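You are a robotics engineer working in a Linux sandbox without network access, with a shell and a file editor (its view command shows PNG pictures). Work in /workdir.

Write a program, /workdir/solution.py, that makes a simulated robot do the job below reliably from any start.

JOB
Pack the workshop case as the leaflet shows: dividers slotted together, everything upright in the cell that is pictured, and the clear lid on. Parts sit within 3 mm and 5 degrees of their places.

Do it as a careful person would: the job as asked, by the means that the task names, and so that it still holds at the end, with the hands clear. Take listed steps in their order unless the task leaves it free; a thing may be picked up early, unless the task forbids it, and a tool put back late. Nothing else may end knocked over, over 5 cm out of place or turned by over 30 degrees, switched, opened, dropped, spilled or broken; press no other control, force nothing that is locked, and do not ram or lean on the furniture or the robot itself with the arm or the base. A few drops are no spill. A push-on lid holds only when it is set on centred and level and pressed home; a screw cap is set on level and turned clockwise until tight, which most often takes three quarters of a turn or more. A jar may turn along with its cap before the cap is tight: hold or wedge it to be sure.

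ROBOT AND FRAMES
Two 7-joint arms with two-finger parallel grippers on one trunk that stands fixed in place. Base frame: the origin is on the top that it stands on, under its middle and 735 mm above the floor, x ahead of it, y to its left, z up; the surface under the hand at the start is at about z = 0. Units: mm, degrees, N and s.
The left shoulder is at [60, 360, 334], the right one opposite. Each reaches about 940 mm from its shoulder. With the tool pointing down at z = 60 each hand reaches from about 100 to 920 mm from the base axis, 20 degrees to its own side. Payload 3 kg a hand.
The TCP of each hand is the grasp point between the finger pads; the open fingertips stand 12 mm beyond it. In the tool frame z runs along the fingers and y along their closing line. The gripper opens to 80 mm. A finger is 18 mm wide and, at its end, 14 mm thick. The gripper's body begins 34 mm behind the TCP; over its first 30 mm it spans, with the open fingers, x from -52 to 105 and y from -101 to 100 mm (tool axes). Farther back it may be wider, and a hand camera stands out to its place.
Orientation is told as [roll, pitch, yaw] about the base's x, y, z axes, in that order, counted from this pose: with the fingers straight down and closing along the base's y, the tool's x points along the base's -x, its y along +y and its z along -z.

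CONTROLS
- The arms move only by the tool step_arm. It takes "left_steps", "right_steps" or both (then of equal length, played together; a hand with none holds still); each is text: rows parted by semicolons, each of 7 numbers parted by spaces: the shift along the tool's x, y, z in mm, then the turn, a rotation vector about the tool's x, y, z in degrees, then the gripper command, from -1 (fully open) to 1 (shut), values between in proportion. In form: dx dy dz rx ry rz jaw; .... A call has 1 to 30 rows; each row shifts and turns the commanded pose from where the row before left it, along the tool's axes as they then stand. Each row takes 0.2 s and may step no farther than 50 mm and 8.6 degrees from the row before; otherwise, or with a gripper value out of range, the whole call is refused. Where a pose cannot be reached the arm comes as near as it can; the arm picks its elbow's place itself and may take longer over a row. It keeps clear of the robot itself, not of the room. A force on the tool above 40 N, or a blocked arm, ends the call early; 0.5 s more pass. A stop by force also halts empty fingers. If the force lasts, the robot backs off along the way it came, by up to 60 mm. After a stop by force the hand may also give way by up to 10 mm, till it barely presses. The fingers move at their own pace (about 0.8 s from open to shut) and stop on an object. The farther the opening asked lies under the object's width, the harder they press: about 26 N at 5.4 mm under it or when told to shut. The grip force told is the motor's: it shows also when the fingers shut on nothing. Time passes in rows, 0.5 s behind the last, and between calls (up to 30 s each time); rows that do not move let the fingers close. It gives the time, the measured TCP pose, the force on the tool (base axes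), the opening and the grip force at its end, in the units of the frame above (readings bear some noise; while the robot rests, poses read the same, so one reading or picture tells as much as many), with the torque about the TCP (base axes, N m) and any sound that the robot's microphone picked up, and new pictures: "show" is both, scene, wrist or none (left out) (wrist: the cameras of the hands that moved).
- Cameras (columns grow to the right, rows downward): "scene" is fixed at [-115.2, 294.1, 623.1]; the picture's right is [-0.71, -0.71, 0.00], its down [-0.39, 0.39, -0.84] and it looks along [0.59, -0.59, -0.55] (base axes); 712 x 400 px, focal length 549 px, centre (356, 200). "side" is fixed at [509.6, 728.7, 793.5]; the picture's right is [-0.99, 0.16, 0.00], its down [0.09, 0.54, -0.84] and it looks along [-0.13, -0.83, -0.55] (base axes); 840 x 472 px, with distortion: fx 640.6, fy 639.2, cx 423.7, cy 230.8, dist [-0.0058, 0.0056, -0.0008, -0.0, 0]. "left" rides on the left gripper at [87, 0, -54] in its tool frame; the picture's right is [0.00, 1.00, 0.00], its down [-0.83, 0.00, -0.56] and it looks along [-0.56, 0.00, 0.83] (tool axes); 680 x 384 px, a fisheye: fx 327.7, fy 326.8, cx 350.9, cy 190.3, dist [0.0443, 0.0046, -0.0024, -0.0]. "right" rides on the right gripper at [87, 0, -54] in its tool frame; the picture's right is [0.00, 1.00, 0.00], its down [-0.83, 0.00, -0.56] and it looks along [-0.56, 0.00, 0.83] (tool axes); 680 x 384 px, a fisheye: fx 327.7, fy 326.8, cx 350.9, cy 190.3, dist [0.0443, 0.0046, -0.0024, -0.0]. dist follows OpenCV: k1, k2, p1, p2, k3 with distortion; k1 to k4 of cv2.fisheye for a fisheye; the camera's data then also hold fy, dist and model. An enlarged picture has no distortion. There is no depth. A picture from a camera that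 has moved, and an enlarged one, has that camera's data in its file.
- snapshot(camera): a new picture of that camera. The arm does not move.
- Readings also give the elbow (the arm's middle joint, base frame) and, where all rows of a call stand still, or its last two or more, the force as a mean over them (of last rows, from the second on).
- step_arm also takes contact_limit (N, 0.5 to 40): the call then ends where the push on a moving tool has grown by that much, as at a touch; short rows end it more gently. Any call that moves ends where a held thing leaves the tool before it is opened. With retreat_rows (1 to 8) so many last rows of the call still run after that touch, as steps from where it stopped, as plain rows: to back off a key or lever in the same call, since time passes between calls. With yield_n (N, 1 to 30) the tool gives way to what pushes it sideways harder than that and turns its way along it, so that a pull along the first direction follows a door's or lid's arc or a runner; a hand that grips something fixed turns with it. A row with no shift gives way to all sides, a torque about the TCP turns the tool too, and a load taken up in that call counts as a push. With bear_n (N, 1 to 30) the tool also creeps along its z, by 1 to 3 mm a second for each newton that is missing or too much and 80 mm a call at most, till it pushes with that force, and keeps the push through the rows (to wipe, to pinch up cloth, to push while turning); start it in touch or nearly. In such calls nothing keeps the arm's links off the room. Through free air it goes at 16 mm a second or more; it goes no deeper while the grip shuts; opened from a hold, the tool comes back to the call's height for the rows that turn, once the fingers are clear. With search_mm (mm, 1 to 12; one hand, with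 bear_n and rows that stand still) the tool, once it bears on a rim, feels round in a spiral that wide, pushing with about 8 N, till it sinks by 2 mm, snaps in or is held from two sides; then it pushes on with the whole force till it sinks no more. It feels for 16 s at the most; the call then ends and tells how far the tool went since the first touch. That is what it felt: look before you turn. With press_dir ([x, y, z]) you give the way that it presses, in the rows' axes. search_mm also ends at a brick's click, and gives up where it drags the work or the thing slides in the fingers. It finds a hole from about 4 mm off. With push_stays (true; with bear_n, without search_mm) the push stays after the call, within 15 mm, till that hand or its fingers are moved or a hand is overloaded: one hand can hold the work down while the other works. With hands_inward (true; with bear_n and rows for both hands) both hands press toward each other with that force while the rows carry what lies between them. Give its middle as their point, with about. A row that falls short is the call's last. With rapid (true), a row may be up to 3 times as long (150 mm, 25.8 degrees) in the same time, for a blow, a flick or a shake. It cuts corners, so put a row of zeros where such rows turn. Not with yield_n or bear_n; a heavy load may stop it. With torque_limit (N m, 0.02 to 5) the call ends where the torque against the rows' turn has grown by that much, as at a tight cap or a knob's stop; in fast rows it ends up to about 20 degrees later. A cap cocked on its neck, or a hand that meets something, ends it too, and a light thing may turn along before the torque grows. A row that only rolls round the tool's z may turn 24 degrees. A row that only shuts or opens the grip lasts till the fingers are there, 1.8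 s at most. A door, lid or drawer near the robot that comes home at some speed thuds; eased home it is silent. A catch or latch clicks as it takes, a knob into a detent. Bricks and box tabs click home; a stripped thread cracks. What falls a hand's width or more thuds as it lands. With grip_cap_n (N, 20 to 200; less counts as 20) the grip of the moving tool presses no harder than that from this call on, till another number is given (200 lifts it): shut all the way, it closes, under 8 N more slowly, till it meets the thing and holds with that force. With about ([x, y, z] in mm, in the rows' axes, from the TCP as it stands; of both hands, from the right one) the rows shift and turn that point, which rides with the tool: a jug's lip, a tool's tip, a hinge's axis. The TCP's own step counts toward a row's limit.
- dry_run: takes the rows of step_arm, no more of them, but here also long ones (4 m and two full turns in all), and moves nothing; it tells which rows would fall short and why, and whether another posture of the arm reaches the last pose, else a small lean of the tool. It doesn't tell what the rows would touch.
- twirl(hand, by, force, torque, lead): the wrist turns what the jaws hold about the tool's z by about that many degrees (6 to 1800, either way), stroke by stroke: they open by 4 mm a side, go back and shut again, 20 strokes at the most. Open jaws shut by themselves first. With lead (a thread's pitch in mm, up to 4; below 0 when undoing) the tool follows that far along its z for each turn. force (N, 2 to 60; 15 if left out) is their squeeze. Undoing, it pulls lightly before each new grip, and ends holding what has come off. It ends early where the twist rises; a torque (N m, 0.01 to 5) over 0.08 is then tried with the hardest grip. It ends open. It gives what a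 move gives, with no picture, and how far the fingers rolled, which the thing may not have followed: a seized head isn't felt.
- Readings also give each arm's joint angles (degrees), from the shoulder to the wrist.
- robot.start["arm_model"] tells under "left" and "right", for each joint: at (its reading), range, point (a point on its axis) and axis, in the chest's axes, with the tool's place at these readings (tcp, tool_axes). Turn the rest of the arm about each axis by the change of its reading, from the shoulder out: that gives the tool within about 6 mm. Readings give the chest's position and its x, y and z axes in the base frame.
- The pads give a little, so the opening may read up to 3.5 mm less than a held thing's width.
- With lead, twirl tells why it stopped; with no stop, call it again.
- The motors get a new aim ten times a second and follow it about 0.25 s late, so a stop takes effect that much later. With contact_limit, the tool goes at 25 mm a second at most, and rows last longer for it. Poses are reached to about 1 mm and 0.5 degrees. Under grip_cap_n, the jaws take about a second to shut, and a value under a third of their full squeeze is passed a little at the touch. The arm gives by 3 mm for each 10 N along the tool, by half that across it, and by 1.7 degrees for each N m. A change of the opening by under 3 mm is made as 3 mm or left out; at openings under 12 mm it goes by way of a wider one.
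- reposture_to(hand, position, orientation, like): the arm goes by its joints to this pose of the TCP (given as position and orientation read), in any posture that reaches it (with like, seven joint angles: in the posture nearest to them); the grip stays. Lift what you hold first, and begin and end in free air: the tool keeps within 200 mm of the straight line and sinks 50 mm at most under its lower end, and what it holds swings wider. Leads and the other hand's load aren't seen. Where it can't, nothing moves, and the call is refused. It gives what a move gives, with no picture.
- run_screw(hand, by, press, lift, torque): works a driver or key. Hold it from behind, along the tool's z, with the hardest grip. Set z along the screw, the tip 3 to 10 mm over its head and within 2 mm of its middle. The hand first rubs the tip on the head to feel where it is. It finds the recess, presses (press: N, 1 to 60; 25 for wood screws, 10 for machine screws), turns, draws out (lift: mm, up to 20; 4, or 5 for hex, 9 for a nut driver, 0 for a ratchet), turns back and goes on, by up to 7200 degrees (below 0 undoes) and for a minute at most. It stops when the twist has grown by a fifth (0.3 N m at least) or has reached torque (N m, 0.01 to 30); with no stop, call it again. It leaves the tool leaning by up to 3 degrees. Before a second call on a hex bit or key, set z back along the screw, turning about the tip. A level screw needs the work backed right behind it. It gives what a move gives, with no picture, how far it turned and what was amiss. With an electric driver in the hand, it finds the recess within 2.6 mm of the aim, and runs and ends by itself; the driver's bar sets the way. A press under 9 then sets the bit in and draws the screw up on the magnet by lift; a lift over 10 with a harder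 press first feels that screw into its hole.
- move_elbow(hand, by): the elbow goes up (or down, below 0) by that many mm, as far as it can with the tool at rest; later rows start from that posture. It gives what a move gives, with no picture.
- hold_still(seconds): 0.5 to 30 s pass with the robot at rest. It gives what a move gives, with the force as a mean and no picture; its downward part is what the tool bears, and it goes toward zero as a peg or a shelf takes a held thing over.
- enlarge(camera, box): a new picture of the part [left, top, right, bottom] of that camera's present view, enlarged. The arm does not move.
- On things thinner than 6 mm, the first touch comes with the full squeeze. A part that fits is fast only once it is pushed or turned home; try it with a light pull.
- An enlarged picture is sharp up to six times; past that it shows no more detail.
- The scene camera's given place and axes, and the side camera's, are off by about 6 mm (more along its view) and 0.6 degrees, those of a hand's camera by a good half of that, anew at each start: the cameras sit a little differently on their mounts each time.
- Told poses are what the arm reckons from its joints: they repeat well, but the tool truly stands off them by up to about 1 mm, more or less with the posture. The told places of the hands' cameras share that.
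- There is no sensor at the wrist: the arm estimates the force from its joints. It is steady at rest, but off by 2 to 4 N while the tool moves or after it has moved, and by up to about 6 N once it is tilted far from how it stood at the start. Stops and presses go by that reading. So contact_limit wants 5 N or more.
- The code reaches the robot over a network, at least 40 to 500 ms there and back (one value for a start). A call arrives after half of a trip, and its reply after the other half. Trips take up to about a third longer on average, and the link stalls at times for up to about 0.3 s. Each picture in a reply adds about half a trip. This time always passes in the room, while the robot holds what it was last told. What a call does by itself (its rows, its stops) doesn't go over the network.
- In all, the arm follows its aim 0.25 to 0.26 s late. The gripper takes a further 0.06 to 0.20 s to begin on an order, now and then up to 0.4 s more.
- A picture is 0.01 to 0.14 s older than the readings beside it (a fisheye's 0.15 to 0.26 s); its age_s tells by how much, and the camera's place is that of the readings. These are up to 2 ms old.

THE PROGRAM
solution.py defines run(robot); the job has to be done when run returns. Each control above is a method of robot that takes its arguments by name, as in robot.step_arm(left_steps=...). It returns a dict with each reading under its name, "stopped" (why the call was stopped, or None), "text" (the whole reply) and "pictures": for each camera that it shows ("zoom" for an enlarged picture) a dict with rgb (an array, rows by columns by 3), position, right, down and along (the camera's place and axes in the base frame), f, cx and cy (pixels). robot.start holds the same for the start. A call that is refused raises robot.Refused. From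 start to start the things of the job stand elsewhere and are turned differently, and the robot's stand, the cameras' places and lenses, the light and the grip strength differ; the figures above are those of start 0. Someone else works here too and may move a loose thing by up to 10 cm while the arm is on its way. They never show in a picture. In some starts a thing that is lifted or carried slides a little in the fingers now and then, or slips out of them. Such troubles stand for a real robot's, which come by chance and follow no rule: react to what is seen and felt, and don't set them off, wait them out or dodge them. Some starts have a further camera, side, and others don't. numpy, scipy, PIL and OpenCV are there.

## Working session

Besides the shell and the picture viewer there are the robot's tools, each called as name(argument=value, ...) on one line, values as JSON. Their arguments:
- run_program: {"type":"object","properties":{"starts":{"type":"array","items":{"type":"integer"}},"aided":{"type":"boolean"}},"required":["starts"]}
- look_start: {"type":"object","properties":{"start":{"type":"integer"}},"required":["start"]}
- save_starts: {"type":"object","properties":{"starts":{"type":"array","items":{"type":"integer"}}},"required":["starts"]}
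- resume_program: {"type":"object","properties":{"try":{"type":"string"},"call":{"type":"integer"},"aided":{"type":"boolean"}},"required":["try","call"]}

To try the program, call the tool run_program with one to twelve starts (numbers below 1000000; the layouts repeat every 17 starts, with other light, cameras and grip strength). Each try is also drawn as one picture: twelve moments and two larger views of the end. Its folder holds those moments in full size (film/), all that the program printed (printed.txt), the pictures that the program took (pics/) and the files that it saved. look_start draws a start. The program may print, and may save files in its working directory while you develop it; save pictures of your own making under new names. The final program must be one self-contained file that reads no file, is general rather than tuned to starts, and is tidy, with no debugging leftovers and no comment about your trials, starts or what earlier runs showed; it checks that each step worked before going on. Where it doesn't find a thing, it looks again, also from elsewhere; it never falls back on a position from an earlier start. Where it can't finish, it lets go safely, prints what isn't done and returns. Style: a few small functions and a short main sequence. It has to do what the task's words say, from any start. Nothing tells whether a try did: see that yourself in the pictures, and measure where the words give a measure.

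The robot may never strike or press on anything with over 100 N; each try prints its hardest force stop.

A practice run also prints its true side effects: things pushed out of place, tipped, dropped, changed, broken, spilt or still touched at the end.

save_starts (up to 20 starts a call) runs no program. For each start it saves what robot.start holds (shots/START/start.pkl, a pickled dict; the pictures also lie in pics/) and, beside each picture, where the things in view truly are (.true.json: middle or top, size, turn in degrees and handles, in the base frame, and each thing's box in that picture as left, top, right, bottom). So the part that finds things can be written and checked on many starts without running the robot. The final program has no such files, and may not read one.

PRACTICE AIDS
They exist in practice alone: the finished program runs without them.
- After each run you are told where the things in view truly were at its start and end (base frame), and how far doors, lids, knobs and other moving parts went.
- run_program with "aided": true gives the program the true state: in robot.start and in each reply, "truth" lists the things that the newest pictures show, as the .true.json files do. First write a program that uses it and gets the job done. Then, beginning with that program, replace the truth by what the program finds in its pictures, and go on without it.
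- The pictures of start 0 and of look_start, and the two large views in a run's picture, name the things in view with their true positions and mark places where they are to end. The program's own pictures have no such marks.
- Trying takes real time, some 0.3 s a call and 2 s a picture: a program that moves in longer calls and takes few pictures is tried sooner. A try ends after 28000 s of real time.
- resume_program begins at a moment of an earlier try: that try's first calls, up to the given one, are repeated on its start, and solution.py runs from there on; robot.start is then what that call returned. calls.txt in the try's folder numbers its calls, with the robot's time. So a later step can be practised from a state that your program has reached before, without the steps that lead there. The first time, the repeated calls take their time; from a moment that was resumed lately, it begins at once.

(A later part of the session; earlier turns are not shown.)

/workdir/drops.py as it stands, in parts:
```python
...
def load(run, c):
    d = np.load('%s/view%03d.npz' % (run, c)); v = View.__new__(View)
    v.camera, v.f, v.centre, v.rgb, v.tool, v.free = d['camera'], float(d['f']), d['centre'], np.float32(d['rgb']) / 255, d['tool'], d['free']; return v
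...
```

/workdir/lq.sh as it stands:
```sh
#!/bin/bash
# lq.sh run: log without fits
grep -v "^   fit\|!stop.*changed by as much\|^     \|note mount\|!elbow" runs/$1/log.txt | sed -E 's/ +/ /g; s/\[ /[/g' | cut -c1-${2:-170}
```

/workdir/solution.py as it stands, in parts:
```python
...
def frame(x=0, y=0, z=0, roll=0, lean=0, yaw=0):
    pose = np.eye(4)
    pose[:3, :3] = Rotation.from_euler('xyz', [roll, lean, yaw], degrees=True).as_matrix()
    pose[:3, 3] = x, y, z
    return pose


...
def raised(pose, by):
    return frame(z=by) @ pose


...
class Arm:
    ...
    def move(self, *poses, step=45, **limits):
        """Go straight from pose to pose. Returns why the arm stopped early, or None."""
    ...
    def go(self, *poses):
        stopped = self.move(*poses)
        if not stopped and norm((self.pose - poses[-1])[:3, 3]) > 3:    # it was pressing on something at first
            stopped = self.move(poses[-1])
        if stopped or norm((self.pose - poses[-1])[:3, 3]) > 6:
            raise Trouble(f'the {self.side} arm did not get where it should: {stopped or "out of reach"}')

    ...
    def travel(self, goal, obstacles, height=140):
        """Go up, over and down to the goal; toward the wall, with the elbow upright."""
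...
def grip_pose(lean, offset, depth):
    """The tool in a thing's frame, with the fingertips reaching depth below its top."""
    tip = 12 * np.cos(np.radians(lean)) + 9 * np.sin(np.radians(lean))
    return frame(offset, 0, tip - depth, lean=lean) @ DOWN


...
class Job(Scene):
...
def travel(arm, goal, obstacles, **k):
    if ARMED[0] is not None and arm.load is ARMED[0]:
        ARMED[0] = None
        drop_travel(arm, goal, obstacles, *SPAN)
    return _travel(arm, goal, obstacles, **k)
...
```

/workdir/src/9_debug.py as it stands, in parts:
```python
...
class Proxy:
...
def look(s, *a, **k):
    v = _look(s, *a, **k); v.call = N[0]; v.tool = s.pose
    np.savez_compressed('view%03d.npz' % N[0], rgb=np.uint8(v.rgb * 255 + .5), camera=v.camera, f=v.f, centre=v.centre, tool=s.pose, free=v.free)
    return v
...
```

```bash
cd /workdir; for s in 8 1 4; do echo == $s; ./lq.sh 033_start$s 260 | grep -B4 -A2 "!stop" | grep -v "note rim\|note sunk" | head -50; done; grep -h "!text" runs/033*/log.txt | grep -v thud | cut -c1-200 | head
```

```text
== 8
 note result [92.04 220.91 0.96 33.89]
rescue [call 520 t 936] short divider
hand_over [call 520 t 936] short divider
pick [call 520 t 936] short divider left yaw -180 lean 16 off [31. 0. 17.02] twist 0 gap 34.0
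 !stop call 524 stopped in row 11 (left hand): the force on the tool passed its limit at 40 N (the readings are from after the stop); the commanded pose is now the measured one
put_in [call 536 t 972] right short divider gap 2.4 yaw -2 drop 0.0
 TROUBLE call 546 the case has been moved
== 1
calibrate [call 6 t 10] right None gap 80.0
draw_case [call 26 t 51] right None gap 80.0
pick [call 34 t 82] long divider left yaw -179 lean 16 off [-28. 0. -1.98] twist 0 gap 15
calibrate [call 35 t 86] left None gap 80.0
 !stop call 53 stopped in row 2 (left hand): the held thing left the tool; the commanded pose is now the measured one
 TROUBLE call 53 the left arm did not get where it should: stopped in row 2 (left hand): the held thing left the tool; the commanded pose is now the measured one
survey [call 57 t 124]
--
 note hunt long divider [339.68 -194.03 40.43 -2.06 2.52 -179.74] 0.9 True TRUE [340.0, -196.0] top 47.0 yaw 1.0 tilt 10
 note result [-168.76 70.05 89.55 7.24]
rescue [call 88 t 188] long divider
pick [call 88 t 188] long divider left yaw -180 lean 16 off [28. 0. -1.98] twist 0 gap 15
 !stop call 95 stopped in row 3 (left hand): the held thing left the tool; the commanded pose is now the measured one
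 TROUBLE call 95 the left arm did not get where it should: stopped in row 3 (left hand): the held thing left the tool; the commanded pose is now the measured one
survey [call 99 t 216]
--
 note hunt short divider [260.18 -134.14 16.98 -23.11 0.23 1.03] 0.8 False TRUE [261.0, -134.0] top 24.0 yaw 1.0 tilt 116
 note result [-6.54 242.46 0.07 33.83]
rescue [call 396 t 811] short divider
nudge [call 396 t 811] short divider
 !stop call 398 stopped in row 10 (right hand): the force on the tool passed its limit at 40 N (the readings are from after the stop); the commanded pose is now the measured one
track_down [call 400 t 828] short divider
 note hunt short divider [262.45 -125.47 11. 0. 0. 0.73] 0.6 False TRUE [263.0, -126.0] top 11.0 yaw 1.0 tilt 90
--
 note result [-4.38 252.46 -0.87 34.44]
rescue [call 506 t 1034] short divider
hand_over [call 506 t 1034] short divider
pick [call 506 t 1034] short divider left yaw 0 lean 24 off [51. 0. 17.62] twist 0 gap 40.0
 !stop call 511 stopped in row 1 (left hand): the force on the tool passed its limit at 88 N (the readings are from after the stop); the commanded pose is now the measured one
 TROUBLE call 519 the fingers did not close on the short divider
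survey [call 525 t 1082]
== 4
 note result [51.47 45.23 1.81 3.6 ]
rescue [call 330 t 623] short divider
pick [call 330 t 623] short divider right yaw 3 lean 16 off [-1. 0. 17.02] twist 0 gap 40.0
set_down [call 336 t 643] right short divider gap 26.6
 !stop call 338 stopped in row 19 (right hand): the force on the tool passed its limit at 40 N (the readings are from after the stop); the commanded pose is now the measured one
track_down [call 341 t 655] short divider
 note hunt short divider [338.48 -178.64 12.2 0. 0. -88.07] 0.7 False TRUE [338.0, -180.0] top 11.0 yaw 92.0 tilt 90
```

```bash
cd /workdir && ./lq.sh 033_start1 | grep -v "note rim\|note sunk\|^survey\|note result" | tail -42; ./lq.sh 033_start3 | grep -B6 -A8 "did not close" | cut -c1-150
```

```text
pick [call 349 t 724] short divider right yaw 1 lean 28 off [24. 0. -1.18] twist 0 gap 15
put_in [call 357 t 736] right short divider gap 2.6 yaw 1 drop 0.0
DROP short divider 2 5 10
 !text call 358 heard: thud
 TROUBLE call 362 dropped on purpose
track_down [call 375 t 762] short divider
 note hunt short divider [260.41 -134.04 16.7 -22.32 0.32 1.22] 0.4 False TRUE [261.0, -134.0] top 24.0 yaw 1.0 tilt 116
 note hunt short divider [260.18 -134.14 16.98 -23.11 0.23 1.03] 0.8 False TRUE [261.0, -134.0] top 24.0 yaw 1.0 tilt 116
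rescue [call 396 t 811] short divider
nudge [call 396 t 811] short divider
 !stop call 398 stopped in row 10 (right hand): the force on the tool passed its limit at 40 N (the readings are from after the stop); the commanded pose is now the measu
track_down [call 400 t 828] short divider
 note hunt short divider [262.45 -125.47 11. 0. 0. 0.73] 0.6 False TRUE [263.0, -126.0] top 11.0 yaw 1.0 tilt 90
 note hunt short divider [262.35 -126.17 11. 0. 0. 0.6 ] 0.8 False TRUE [263.0, -126.0] top 11.0 yaw 1.0 tilt 90
rescue [call 423 t 866] short divider
hand_over [call 423 t 866] short divider
pick [call 423 t 866] short divider left yaw 1 lean 24 off [51. 0. 17.62] twist 0 gap 40.0
 TROUBLE call 429 the fingers did not close on the short divider
track_down [call 443 t 909] short divider
 note hunt short divider [262.23 -125.53 11. 0. 0. 0.05] 0.6 False TRUE [263.0, -125.0] top 11.0 yaw 0.0 tilt 90
 note hunt short divider [262.36 -125.7 11.14 0. 0. 0.09] 0.8 False TRUE [263.0, -125.0] top 11.0 yaw 0.0 tilt 90
rescue [call 464 t 950] short divider
hand_over [call 464 t 950] short divider
pick [call 464 t 950] short divider left yaw 0 lean 24 off [51. 0. 17.62] twist 0 gap 40.0
 TROUBLE call 471 the fingers did not close on the short divider
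track_down [call 485 t 993] short divider
 note hunt short divider [262.47 -125.61 11. 0. 0. 0.15] 0.5 False TRUE [263.0, -125.0] top 11.0 yaw 0.0 tilt 90
 note hunt short divider [262.29 -125.87 11.31 0. 0. 0.06] 0.8 False TRUE [263.0, -125.0] top 11.0 yaw 0.0 tilt 90
rescue [call 506 t 1034] short divider
hand_over [call 506 t 1034] short divider
pick [call 506 t 1034] short divider left yaw 0 lean 24 off [51. 0. 17.62] twist 0 gap 40.0
 !stop call 511 stopped in row 1 (left hand): the force on the tool passed its limit at 88 N (the readings are from after the stop); the commanded pose is now the measure
 TROUBLE call 519 the fingers did not close on the short divider
track_down [call 535 t 1100] short divider
 note hunt short divider [263.03 -124.74 11.3 0. 0. -1.57] 0.6 False TRUE [263.0, -124.0] top 11.0 yaw -1.0 tilt 90
 note hunt short divider [262.57 -124.58 11. 0. 0. -1.36] 0.9 False TRUE [263.0, -124.0] top 11.0 yaw -1.0 tilt 90
rescue [call 556 t 1143] short divider
hand_over [call 556 t 1143] short divider
pick [call 556 t 1143] short divider left yaw -1 lean 24 off [51. 0. 17.62] twist 0 gap 40.0
 TROUBLE call 562 the fingers did not close on the short divider
GAVE UP short divider
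END t 1199.4 calls 579 real 1112
 note hunt short divider [308.74 -119.25 11. 0. 0. 1.3 ] 0.6 False TRUE [309.0, -120.0] top 11.0 yaw -179.0 tilt 90
 note hunt short divider [308.86 -119.22 11. 0. 0. 1.2 ] 0.9 False TRUE [309.0, -120.0] top 11.0 yaw -179.0 tilt 90
 note result [16.02 213.42 -0.08 34.84]
rescue [call 208 t 408] short divider
hand_over [call 208 t 408] short divider
pick [call 208 t 408] short divider left yaw 1 lean 24 off [51. 0. 17.62] twist 0 gap 40.0
 TROUBLE call 214 the fingers did not close on the short divider
survey [call 218 t 434]
track_down [call 228 t 448] short divider
 note hunt short divider [309.24 -118.28 11.91 0. 0. 2.59] 0.6 False TRUE [309.0, -119.0] top 11.0 yaw -177.0 tilt 90
 note hunt short divider [308.87 -117.78 11.28 0. 0. 2.51] 0.9 False TRUE [309.0, -119.0] top 11.0 yaw -177.0 tilt 90
 note result [15.6 214.69 1.27 34.67]
rescue [call 249 t 488] short divider
hand_over [call 249 t 488] short divider
pick [call 249 t 488] short divider left yaw 3 lean 28 off [51. 0. 17.82] twist 0 gap 40.0
```

```bash
cd /workdir && cat > cs.py <<'E'
"""cs.py run a b: calls"""
import pickle, sys, numpy as np, glob
np.set_printoptions(precision=1, suppress=True, linewidth=200)
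C = pickle.load(open(glob.glob('runs/' + sys.argv[1])[0] + '/calls.pkl', 'rb'))
for i in range(int(sys.argv[2]) - 1, int(sys.argv[3])):
    n, k, r = C[i]
    if n != 'step_arm': continue
    s = 'left' if 'left_steps' in k else 'right'; rows = k[s + '_steps'].split(';')
    print(i + 1, s[0], len(rows), 'rows', k.get('contact_limit', ''), np.array(r[s + '_position']), np.array(r[s + '_orientation']), 'gap', r[s + '_finger_gap'], 'F', np.array(r[s + '_wrist_force']), np.array(r[s + '_joint angles']).round() if len(sys.argv) > 4 else '', (r['stopped'] or '')[:60])
E
python3 cs.py 033_start1 397 400; python3 cs.py 033_start1 424 431; python3 cs.py 033_start1 507 520 j; echo; python3 cs.py 033_start8 520 532 j; echo; python3 cs.py 033_start4 331 341 j; python3 cs.py 033_start3 209 215
```

```text
397 r 10 rows  [ 260.5 -144.7   57.4] [ 0.2 16.   1. ] gap 0.0 F [-1.2  1.8 -3.2]  
398 r 10 rows 6 [ 261.3 -144.3   34.5] [ 0.3 15.8  1. ] gap 0.0 F [-3.2  0.1 -1.7]  stopped in row 10 (right hand): the force on the tool passed
399 r 7 rows  [ 270.8 -124.5   32.5] [ 0.3 15.8  1. ] gap 0.0 F [-1.9  0.3 -2.4]  
400 r 2 rows  [ 271.2 -124.7   82.9] [ 0.4 15.7  1. ] gap 0.0 F [-1.   1.4 -1. ]  
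424 r 16 rows  [ 418.8 -540.8  449.4] [ 0.   0.1 -0.2] gap 0.0 F [-2.3  1.8 -2.5]  
425 l 17 rows  [ 313.3 -125.7   78.4] [ 0.2 24.3  0.7] gap 39.9 F [-0.4  0.4  2. ]  
426 l 1 rows  [ 313.  -125.6   74.1] [-0.2 23.7  0.5] gap 39.9 F [ 0.8 -0.3  1.1]  
427 l 11 rows 7 [ 313.1 -126.5   26.2] [-0.2 23.8  0.4] gap 39.9 F [ 0.  -0.1  1.9]  stopped in row 11 (left hand): the force on the tool changed
428 l 1 rows  [ 313.5 -125.8   26.1] [-0.2 23.7  0.5] gap 0.0 F [-0.1  0.1  1.8]  
430 l 1 rows  [ 313.3 -126.    26.2] [ 0.  24.   0.5] gap 20.0 F [ 0.7 -0.3  1.4]  
507 r 16 rows  [ 422.1 -540.5  449.3] [0.  0.4 0.2] gap 0.0 F [-0.4  2.1 -3.7] [-11. -29. -12. 129.  -6.  79. -21.] 
508 l 17 rows  [ 312.6 -125.3   79.7] [-0.1 24.1 -0.1] gap 40.0 F [-0.1  0.3  1.7] [-71. -50. 122. 112.  64.  74.  17.] 
509 l 1 rows  [ 313.7 -126.    74.7] [-0.1 24.1 -0.2] gap 40.0 F [0.2 0.7 0.9] [-71. -50. 122. 112.  65.  74.  17.] 
510 l 11 rows 7 [ 314.3 -126.6   25.6] [-0.2 24.1  0.3] gap 40.1 F [ 1.4 -1.4  2.6] [-74. -56. 127. 110.  69.  72.  15.] stopped in row 11 (left hand): the force on the tool changed
511 l 1 rows  [ 313.8 -126.2   27.4] [-0.2 24.   0.4] gap 14.5 F [ 1.3 -0.5  1.1] [-74. -55. 127. 110.  69.  72.  15.] stopped in row 1 (left hand): the force on the tool passed i
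513 l 3 rows  [ 314.  -126.7  127.7] [-0.2 23.9  0.4] gap 0.0 F [0.2 0.  0.9] [-67. -46. 117. 113.  61.  77.  20.] 
514 l 30 rows  [ 373.4 -124.7  275.2] [  21.4   22.1 -171.1] gap 0.0 F [-1.5  1.7  2.7] [-41.  -5.  97. 137. -22.  14. -98.] 
515 r 16 rows  [ 448.4 -189.4  278.8] [71.2  6.9 18.8] gap 24.0 F [ 0.1  2.5 -3.3] [ 14.   1. -16. 138.  61.  90. -46.] 
516 r 1 rows  [ 449.5 -183.6  277.7] [71.2  6.9 18.7] gap 24.0 F [-0.6  2.1 -3.8] [ 15.   1. -15. 138.  62.  90. -46.] 
517 r 9 rows 7 [ 448.9 -142.   262.5] [71.2  6.9 19.2] gap 24.0 F [-1.5  2.7 -4.1] [ 17.   4. -12. 138.  66.  86. -46.] 
518 r 1 rows  [ 448.9 -142.   262.6] [71.2  6.9 19.2] gap 0.0 F [-1.3  2.8 -4.1] [ 17.   4. -12. 138.  66.  86. -46.] 
520 l 1 rows  [ 373.4 -124.7  275.1] [  21.4   22.1 -171.1] gap 20.0 F [-1.4  1.3  2.9] [-41.  -5.  97. 137. -22.  14. -98.] 

521 r 13 rows  [ 421.2 -541.1  450.6] [0.1 0.  0.4] gap 35.1 F [-1.   1.2 -2. ] [-32. -28.   5. 129.   2.  79. -29.] 
522 l 17 rows  [ 371.5 -199.    78.2] [  0.   16.  179.6] gap 33.5 F [0.  1.5 1.2] [ -87.  -40.  149.  112.    9.   27. -119.] 
523 l 1 rows  [ 371.5 -198.9   72.9] [  0.   16.  179.7] gap 33.5 F [-0.3 -0.2  1. ] [ -87.  -41.  150.  112.   10.   26. -119.] 
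524 l 11 rows 7 [ 370.4 -199.    22. ] [  0.   16.  179.7] gap 33.8 F [ 0.3 -0.5  1.4] [ -89.  -47.  153.  110.   12.   22. -119.] stopped in row 11 (left hand): the force on the tool passed 
525 l 1 rows  [ 370.4 -199.    22. ] [  0.   16.  179.7] gap 26.7 F [ 0.5 -0.5  1.4] [ -89.  -47.  153.  110.   12.   22. -119.] 
527 l 3 rows  [ 370.3 -198.8  121.9] [ -0.1  16.  179.7] gap 26.7 F [ 0.8 -0.7  0. ] [ -84.  -35.  146.  113.    8.   31. -119.] 
528 l 8 rows  [ 394.  -126.1  270.1] [  20.6   15.  -174.6] gap 26.7 F [-0.8 -0.4 -0.6] [ -81.   -4.  136.  134.    1.   18. -122.] 
529 r 15 rows  [ 449.6 -188.6  279.5] [70.7  5.2 14.8] gap 24.0 F [-3.3  2.7 -1.3] [ -9.  -1.   7. 141.  64.  87. -46.] 
530 r 1 rows  [ 449.8 -184.   277.5] [70.9  5.6 14.7] gap 24.0 F [-2.   3.3 -2.9] [ -8.  -1.   8. 141.  65.  86. -46.] 
531 r 9 rows 7 [ 449.9 -141.7  261.8] [71.   5.6 14.8] gap 24.0 F [-2.5  3.6 -2.3] [ -5.   1.  11. 141.  70.  82. -47.] 
532 r 1 rows  [ 449.9 -141.8  261.9] [71.   5.5 14.8] gap 2.4 F [-2.6  3.6 -2.4] [ -5.   1.  11. 141.  70.  82. -47.] 

331 r 9 rows  [ 334.  -309.8  113.1] [ 0.2 16.2  3. ] gap 40.0 F [-0.7 -0.5 -2.1] [  6. -10.   5. 167.   5.  39.   3.] 
332 r 1 rows  [ 334.7 -310.7  108.1] [ 0.2 16.1  3. ] gap 40.0 F [ 0.  -0.3 -1.5] [  5.  -8.   4. 167.   4.  38.   3.] 
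333 r 11 rows 7 [ 334.1 -310.7   56.7] [ 0.1 15.6  3.4] gap 40.0 F [ 0.4 -0.9 -0.9] [  5.   4.   4. 167.   4.  25.   3.] stopped in row 11 (right hand): the force on the tool change
334 r 1 rows  [ 334.1 -310.7   56.7] [ 0.1 15.6  3.4] gap 26.6 F [ 0.2 -0.8 -1.2] [  5.   4.   4. 167.   4.  25.   3.] 
336 r 3 rows  [ 333.4 -309.4  156.3] [-0.2 15.7  3.3] gap 26.6 F [ 1.2 -0.8 -3.4] [  6. -19.   5. 167.   4.  48.   3.] 
337 r 16 rows  [ 338.1 -177.9   74.1] [ 0.  15.7 91.5] gap 26.6 F [-0.9 -0.7 -0.5] [ 19.   4.  15. 160. -32.  28. -27.] 
338 r 19 rows 6 [ 337.9 -177.9   22.9] [ 0.3 15.4 92. ] gap 26.8 F [-1.9 -0.6 -0.5] [ 22.  16.   9. 156. -47.  22. -16.] stopped in row 19 (right hand): the force on the tool passed
339 r 1 rows  [ 337.9 -177.9   23. ] [ 0.3 15.4 92. ] gap 34.7 F [-1.5 -1.3 -0.6] [ 22.  16.   9. 156. -47.  22. -16.] 
341 r 2 rows  [ 337.9 -178.3   73.1] [ 0.4 15.3 92. ] gap 34.7 F [-1.  -1.7 -2.1] [ 18.   5.  16. 160. -32.  27. -28.] 
209 r 16 rows  [ 418.8 -540.2  449.8] [-0.2  0.2  0. ] gap 20.0 F [-1.3  0.5 -0.3]  
210 l 17 rows  [ 358.2 -116.7   77.4] [ 0.  24.2  1.1] gap 39.8 F [-0.9  0.9 -1.5]  
211 l 1 rows  [ 359.7 -118.9   74.5] [ 0.2 23.7  1.2] gap 39.8 F [-1.4  0.2 -1.3]  
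212 l 11 rows 7 [ 359.8 -117.9   24.9] [-0.1 24.2  1.1] gap 39.8 F [-0.9  1.7  0.1]  stopped in row 11 (left hand): the force on the tool changed
213 l 1 rows  [ 359.4 -117.3   25.9] [-0.1 24.1  1.1] gap 0.0 F [-1.4  1.6  2.3]  
215 l 1 rows  [ 359.1 -117.9   25.8] [-0.1 24.1  1.1] gap 19.8 F [-1.8 -0.2  2.9]  
```

```bash
cd /workdir && ./lq.sh 033_start9 150 | grep -v "note rim\|note sunk\|^survey\|note result\|^track\|^rescue\|!text" | awk '!/note hunt/ {print; h=0} /note hunt/ {h++; if (h==2) print}' | cut -c1-135; echo; grep -A14 "^put_in \[call 536" runs/033_start8/log.txt | grep -v "changed by" | sed -E 's/ +/ /g' | cut -c1-190
```

```text
calibrate [call 6 t 9] right None gap 80.0
pick [call 24 t 42] long divider left yaw -180 lean 16 off [-28. 0. -1.98] twist 0 gap 15
calibrate [call 25 t 62] left None gap 80.0
put_in [call 42 t 92] left long divider gap 2.4 yaw -270 drop 0.0
DROP long divider 15 17 17
 TROUBLE call 47 dropped on purpose
 note hunt long divider [291.45 -379.79 31.42 -0.14 7.66 86.37] 0.6 False TRUE [291.0, -381.0] top 47.0 yaw -93.0 tilt 90
hand_over [call 83 t 170] long divider
pick [call 83 t 170] long divider left yaw -274 lean 16 off [31. 0. 17.02] twist 0 gap 40.0
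put_in [call 99 t 213] right long divider gap 3.0 yaw -90 drop 0.0
PACKED long divider
pick [call 125 t 256] short divider right yaw -0 lean 24 off [-28. 0. -1.38] twist 0 gap 15
put_in [call 133 t 268] right short divider gap 2.5 yaw -0 drop 0.0
DROP short divider 3 6 9
 TROUBLE call 138 dropped on purpose
 note hunt short divider [317.65 -230.76 11. 0. 0. 179.31] 0.6 False TRUE [317.0, -232.0] top 11.0 yaw 0.0 tilt 90
nudge [call 172 t 332] short divider
 note hunt short divider [312.83 -230.86 11. 0. 0. 179.55] 0.6 False TRUE [312.0, -232.0] top 11.0 yaw 0.0 tilt 90
nudge [call 197 t 385] short divider
 note hunt short divider [307.45 -230.7 11. 0. 0. -179.95] 0.6 False TRUE [307.0, -232.0] top 11.0 yaw 1.0 tilt 90
nudge [call 222 t 436] short divider
 note hunt short divider [305.26 -230.31 11. 0. 0. -179.31] 0.6 False TRUE [305.0, -232.0] top 11.0 yaw 1.0 tilt 90
nudge [call 247 t 487] short divider
 note hunt short divider [301.82 -230.43 11. 0. 0. -179.49] 0.6 False TRUE [302.0, -232.0] top 11.0 yaw 1.0 tilt 90
nudge [call 272 t 540] short divider
 note hunt short divider [299.46 -230.39 11. 0. 0. -179.48] 0.7 False TRUE [299.0, -232.0] top 11.0 yaw 1.0 tilt 90
nudge [call 297 t 591] short divider
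 note hunt short divider [295.96 -230.33 11. 0. 0. -179.15] 0.7 False TRUE [296.0, -232.0] top 11.0 yaw 1.0 tilt 90
nudge [call 322 t 643] short divider
 note hunt short divider [293.67 -230.17 11. 0. 0. -178.95] 0.6 False TRUE [294.0, -232.0] top 11.0 yaw 2.0 tilt 90
nudge [call 347 t 693] short divider
 note hunt short divider [290.35 -230.23 11. 0. 0. -178.99] 0.7 False TRUE [290.0, -231.0] top 11.0 yaw 2.0 tilt 90
nudge [call 374 t 748] short divider
 note hunt short divider [289.04 -229.87 11. 0. 0. -178.7 ] 0.7 False TRUE [289.0, -231.0] top 11.0 yaw 2.0 tilt 90
nudge [call 399 t 801] short divider
 note hunt short divider [288.37 -229.79 11. 0. 0. -178.87] 0.6 False TRUE [288.0, -231.0] top 11.0 yaw 2.0 tilt 90
nudge [call 424 t 850] short divider
 note hunt short divider [287.18 -229.72 11. 0. 0. -178.83] 0.7 False TRUE [287.0, -231.0] top 11.0 yaw 2.0 tilt 90
nudge [call 449 t 899] short divider
 note hunt short divider [286.16 -229.97 11. 0. 0. -178.79] 0.6 False TRUE [286.0, -231.0] top 11.0 yaw 2.0 tilt 90
nudge [call 476 t 950] short divider
 note hunt short divider [284.85 -229.9 11. 0. 0. -178.67] 0.7 False TRUE [285.0, -231.0] top 11.0 yaw 2.0 tilt 90
nudge [call 501 t 999] short divider
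 note hunt short divider [283.83 -229.9 11. 0. 0. -178.88] 0.7 False TRUE [284.0, -231.0] top 11.0 yaw 2.0 tilt 90
nudge [call 526 t 1048] short divider
 note hunt short divider [281.99 -229.87 11. 0. 0. -178.81] 0.7 False TRUE [282.0, -231.0] top 11.0 yaw 2.0 tilt 90
hand_over [call 551 t 1097] short divider
pick [call 551 t 1097] short divider left yaw -179 lean 0 off [51. 0. 15.] twist 0 gap 40.0
put_in [call 567 t 1134] right short divider gap 2.5 yaw -0 drop 0.0
PACKED short divider
pick [call 593 t 1175] short divider right yaw -0 lean 24 off [-28. 0. -1.38] twist 0 gap 15
put_in [call 601 t 1186] right short divider gap 2.5 yaw -0 drop 0.0
DROP short divider 5 8 11
 TROUBLE call 606 dropped on purpose
 note hunt short divider [370.99 -247.6 37.51 34.82 21.04 127.29] 0.5 False TRUE [371.0, -249.0] top 66.0 yaw -52.0 tilt 54
pick [call 640 t 1247] short divider right yaw -67 lean 16 off [-1. 0. 17.02] twist 0 gap 40.0
set_down [call 646 t 1268] right short divider gap 26.9
 note hunt short divider [403.29 -197.08 11. 0. 0. -179.44] 0.9 False TRUE [403.0, -198.0] top 11.0 yaw 1.0 tilt 90
hand_over [call 672 t 1311] short divider
pick [call 672 t 1311] short divider left yaw -179 lean 16 off [31. 0. 17.02] twist 0 gap 34.0
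put_in [call 688 t 1348] right short divider gap 2.4 yaw -0 drop 0.0
PACKED short divider
pick [call 714 t 1387] short divider right yaw -0 lean 28 off [24. 0. -1.18] twist 0 gap 15
put_in [call 722 t 1399] right short divider gap 2.6 yaw 0 drop 0.0
DROP short divider 11 14 14
 TROUBLE call 727 dropped on purpose
 note hunt short divider [310.73 -433.35 44.31 0. 0. 178.39] 0.4 False TRUE [308.0, -434.0] top 45.0 yaw -1.0 tilt 90
pick [call 761 t 1460] short divider right yaw -2 lean 16 off [-1. 0. 17.02] twist 0 gap 40.0
set_down [call 767 t 1482] right short divider gap 27.0
 note hunt short divider [399.65 -198.14 11. 0. 0. -179.55] 0.9 False TRUE [399.0, -199.0] top 11.0 yaw 1.0 tilt 90
hand_over [call 793 t 1526] short divider
pick [call 793 t 1526] short divider left yaw -180 lean 16 off [31. 0. 17.02] twist 0 gap 40.0
put_in [call 809 t 1561] right short divider gap 2.5 yaw 1 drop 0.0
PACKED short divider
END t 1607.9 calls 838 real 1559

put_in [call 536 t 972] right short divider gap 2.4 yaw -2 drop 0.0
 fit 544 short divider [ 306. -431.92 98.59 -0. 0.03 178.82] d [-1.43 -0.77 -1.47 -0. 0.03 0.2 ] sup 0.76 score 0.00 TRUE [304.0, -433.0] top 92.0 yaw -1.0 tilt 0
 fit 544 short divider [ 305.99 -431.95 98.54 -0. 0.02 178.75] d [-0.4 -0.72 -1.52 -0. 0.02 1.7 ] sup 0.75 score 0.41 TRUE [304.0, -433.0] top 92.0 yaw -1.0 tilt 0
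 fit 546 case [ 307.66 -375.32 42.27 -0.22 -0.05 -90.88] d [-0.72 1.22 0.27 -0.22 -0.05 0.46] sup 0.07 score 0.00 TRUE [307.0, -371.0] top 42.0 yaw -91.0 tilt 0
 fit 546 case [ 307.75 -370.85 42.04 -0.02 -0.09 -90.9 ] d [-0.17 0.32 0.04 -0.02 -0.09 -0.21] sup 0.99 score 0.67 TRUE [307.0, -371.0] top 42.0 yaw -91.0 tilt 0
 TROUBLE call 546 the case has been moved
survey [call 548 t 990]
 leaflet [ 543. -370. 0.]; case [ 307.7 -371.2 -90.9]; pink cub [ 492.2 -549.6 90. ]; yellow c [ 327.3 -631.5 90. ]; green cu [ 242.3 -549.7 90. ]; blue cub [ 492.3 -631.4 0. ]; pin tub [ 40
put_in [call 557 t 1000] right short divider gap 2.4 yaw -1 drop 0.0
 fit 564 short divider [ 306.01 -427.13 100.56 0.09 -0.28 179.23] d [ 1.21 -0.05 0.41 0. 0.02 0.04] sup 0.84 score 0.00 TRUE [305.0, -428.0] top 100.0 yaw -1.0 tilt 0
 fit 566 case [ 307.73 -370.75 42.15 -0.08 -0.01 -90.85] d [-0.48 -0.01 0.15 -0.08 -0.01 0.04] sup 0.99 score 0.00 TRUE [307.0, -371.0] top 42.0 yaw -91.0 tilt 0
 fit 569 short divider [ 306.94 -427.68 77.56 -0.19 -0.08 179.17] d [ 0.16 -0.07 -0.22 -0. -0. -0.08] sup 0.63 score 0.00 TRUE [306.0, -428.0] top 77.0 yaw -1.0 tilt 0
 fit 569 short divider [ 306.91 -427.67 77.49 -0. 0.01 179.17] d [-0.82 0.91 -0.29 -0. 0.01 -0.08] sup 0.63 score 0.42 TRUE [306.0, -428.0] top 77.0 yaw -1.0 tilt 0
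```

```bash
cd /workdir && python3 cs.py 033_start9 173 176; cat src/[1-5]_*.py src/9_debug.py > solution.py; cat >> solution.py <<'E'
def run(robot):
    robot.start.setdefault('pictures', {})
    for side in ('left', 'right'):
        robot.start['pictures'][side] = robot.snapshot(camera=side)['pictures'][side]
    robot = Proxy(robot); job = Job(robot); arm = job.right; obs = [job.room]
    def where():
        arm.go(raised(arm.pose, 60)); arm.look(np.array([(250, -260, 10), (370, -200, 10)]))
        t = [x for x in TRUTH['t'] if 'short' in x['name'] and x['centre'][2] < 15][0]; print(t['centre'], t['yaw']); return t['centre']
    c = (317, -232)
    for k, (lean, dx, bear, press) in enumerate(((16, -20, 6, 0), (16, 20, 6, 0), (16, -20, 0, 4), (16, 20, 0, 4), (0, -20, 6, 0), (0, 20, 10, 0))):
        arm.gap = 0
        start = frame(c[0], c[1] + 6, 11) @ grip_pose(lean, 0, 0)
        arm.travel(raised(start, 12), obs)
        arm.move(raised(start, -6), step=1.5, contact_limit=6); z = arm.pose[2, 3]
        if bear: s = arm.move(arm.pose, arm.pose, frame(dx) @ arm.pose, step=3, bear_n=bear)
        else: s = arm.move(raised(arm.pose, -press), frame(dx, 0, -press) @ arm.pose, step=3)
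        print(lean, dx, bear, press, z, arm.pose[:3, 3], CALLS[-1][2]['right_wrist_force'], s); c = where()
E
```

```text
173 r 18 rows  [ 317.1 -230.9   48.1] [ 0.2 24.5 90.2] gap 0.0 F [-0.3 -1.3  1.2]  
174 r 10 rows 6 [ 318.8 -230.9   25.8] [ 0.1 24.  90.1] gap 0.0 F [-0.2 -0.5  1.5]  stopped in row 10 (right hand): the force on the tool change
175 r 12 rows  [ 279.7 -230.7   25.6] [ 0.  24.  90.1] gap 0.0 F [ 3.1 -0.7  8.9]  
176 r 2 rows  [ 278.3 -231.9   74.2] [ 0.1 23.9 90.1] gap 0.0 F [ 1.5 -1.  -0.3]  
```

resume_program(try="033_start9", call=172, aided=true)

```text
start 9: the program ran to its end; ended at 397 s after 41 calls; force stops 1, the hardest at 41 N; side effects: none; picture: runs/034_start9/film.png
truly, at the start (base frame, mm): workshop case middle [307.0, -370.0, 25.0], turned -90.0 degrees; long divider middle [402.0, -205.0, 22.0], turned 0.0 degrees; short divider middle [457.0, -155.0, 22.0], turned 0.0 degrees; short divider middle [457.0, -105.0, 22.0], turned 0.0 degrees; short divider middle [322.0, -155.0, 22.0], turned 0.0 degrees; pink note cube middle [492.0, -550.0, 31.0], turned -90.0 degrees; yellow note cube middle [327.0, -632.0, 31.0], turned -90.0 degrees; green note cube middle [242.0, -550.0, 31.0], turned -90.0 degrees; blue note cube middle [492.0, -632.0, 31.0], turned -90.0 degrees; pin tub middle [409.0, -632.0, 31.0], turned -90.0 degrees; timer middle [327.0, -550.0, 28.0], turned -90.0 degrees; magnet tub middle [232.0, -102.0, 31.0], turned -90.0 degrees; red sticker roll middle [409.0, -550.0, 19.0], turned -90.0 degrees; green sticker roll middle [242.0, -632.0, 19.0], turned -90.0 degrees; clear lid middle [467.0, -370.0, 37.0], turned -90.0 degrees; blue ink cartridge middle [487.0, 15.0, 60.0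], turned -90.0 degrees
truly, at the end (base frame, mm): workshop case middle [307.0, -370.0, 25.0], turned -90.0 degrees; long divider middle [307.0, -370.0, 28.0], turned -90.0 degrees; short divider middle [457.0, -155.0, 22.0], turned 0.0 degrees; short divider middle [457.0, -105.0, 22.0], turned 0.0 degrees; short divider middle [292.0, -232.0, 10.0], turned 0.0 degrees; pink note cube middle [492.0, -550.0, 31.0], turned -90.0 degrees; yellow note cube middle [327.0, -632.0, 31.0], turned -90.0 degrees; green note cube middle [242.0, -550.0, 31.0], turned -90.0 degrees; blue note cube middle [492.0, -632.0, 31.0], turned -90.0 degrees; pin tub middle [409.0, -632.0, 31.0], turned -90.0 degrees; timer middle [327.0, -550.0, 28.0], turned -90.0 degrees; magnet tub middle [232.0, -102.0, 31.0], turned -90.0 degrees; red sticker roll middle [409.0, -550.0, 19.0], turned -90.0 degrees; green sticker roll middle [242.0, -632.0, 19.0], turned -90.0 degrees; clear lid middle [467.0, -370.0, 37.0], turned -90.0 degrees; green work board middle [367.0, -370.0, 9.0], turned -90.0 degrees
16 -20 6 0 25.3 [ 298.  -226.1   25.3] [2.2, -0.5, 3.9] None
[314.0, -232.0, 10.0] 0.0
16 20 6 0 25.3 [ 332.9 -225.9   25.1] [-5.1, -0.4, 9.7] None
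[315.0, -232.0, 10.0] 0.0
16 -20 0 4 25.5 [ 298.8 -225.6   24.5] [4.8, -1.9, 6.7] None
[301.0, -232.0, 10.0] 0.0
16 20 0 4 25.3 [ 320.5 -225.5   25.1] [-5.9, -3.0, 14.6] None
[302.0, -232.0, 10.0] 0.0
0 -20 6 0 23.3 [ 282.1 -226.3   23.4] [2.7, -1.4, 4.5] None
[292.0, -232.0, 10.0] 0.0
0 20 10 0 23.3 [ 295.3 -225.6   23.4] [-0.9, 0.4, 1.7] stopped in row 5 (right hand): the force on the tool passed its limit at 41 N (the readings are from after the stop); the commanded pose is now the measured one
[292.0, -232.0, 10.0] 0.0
```

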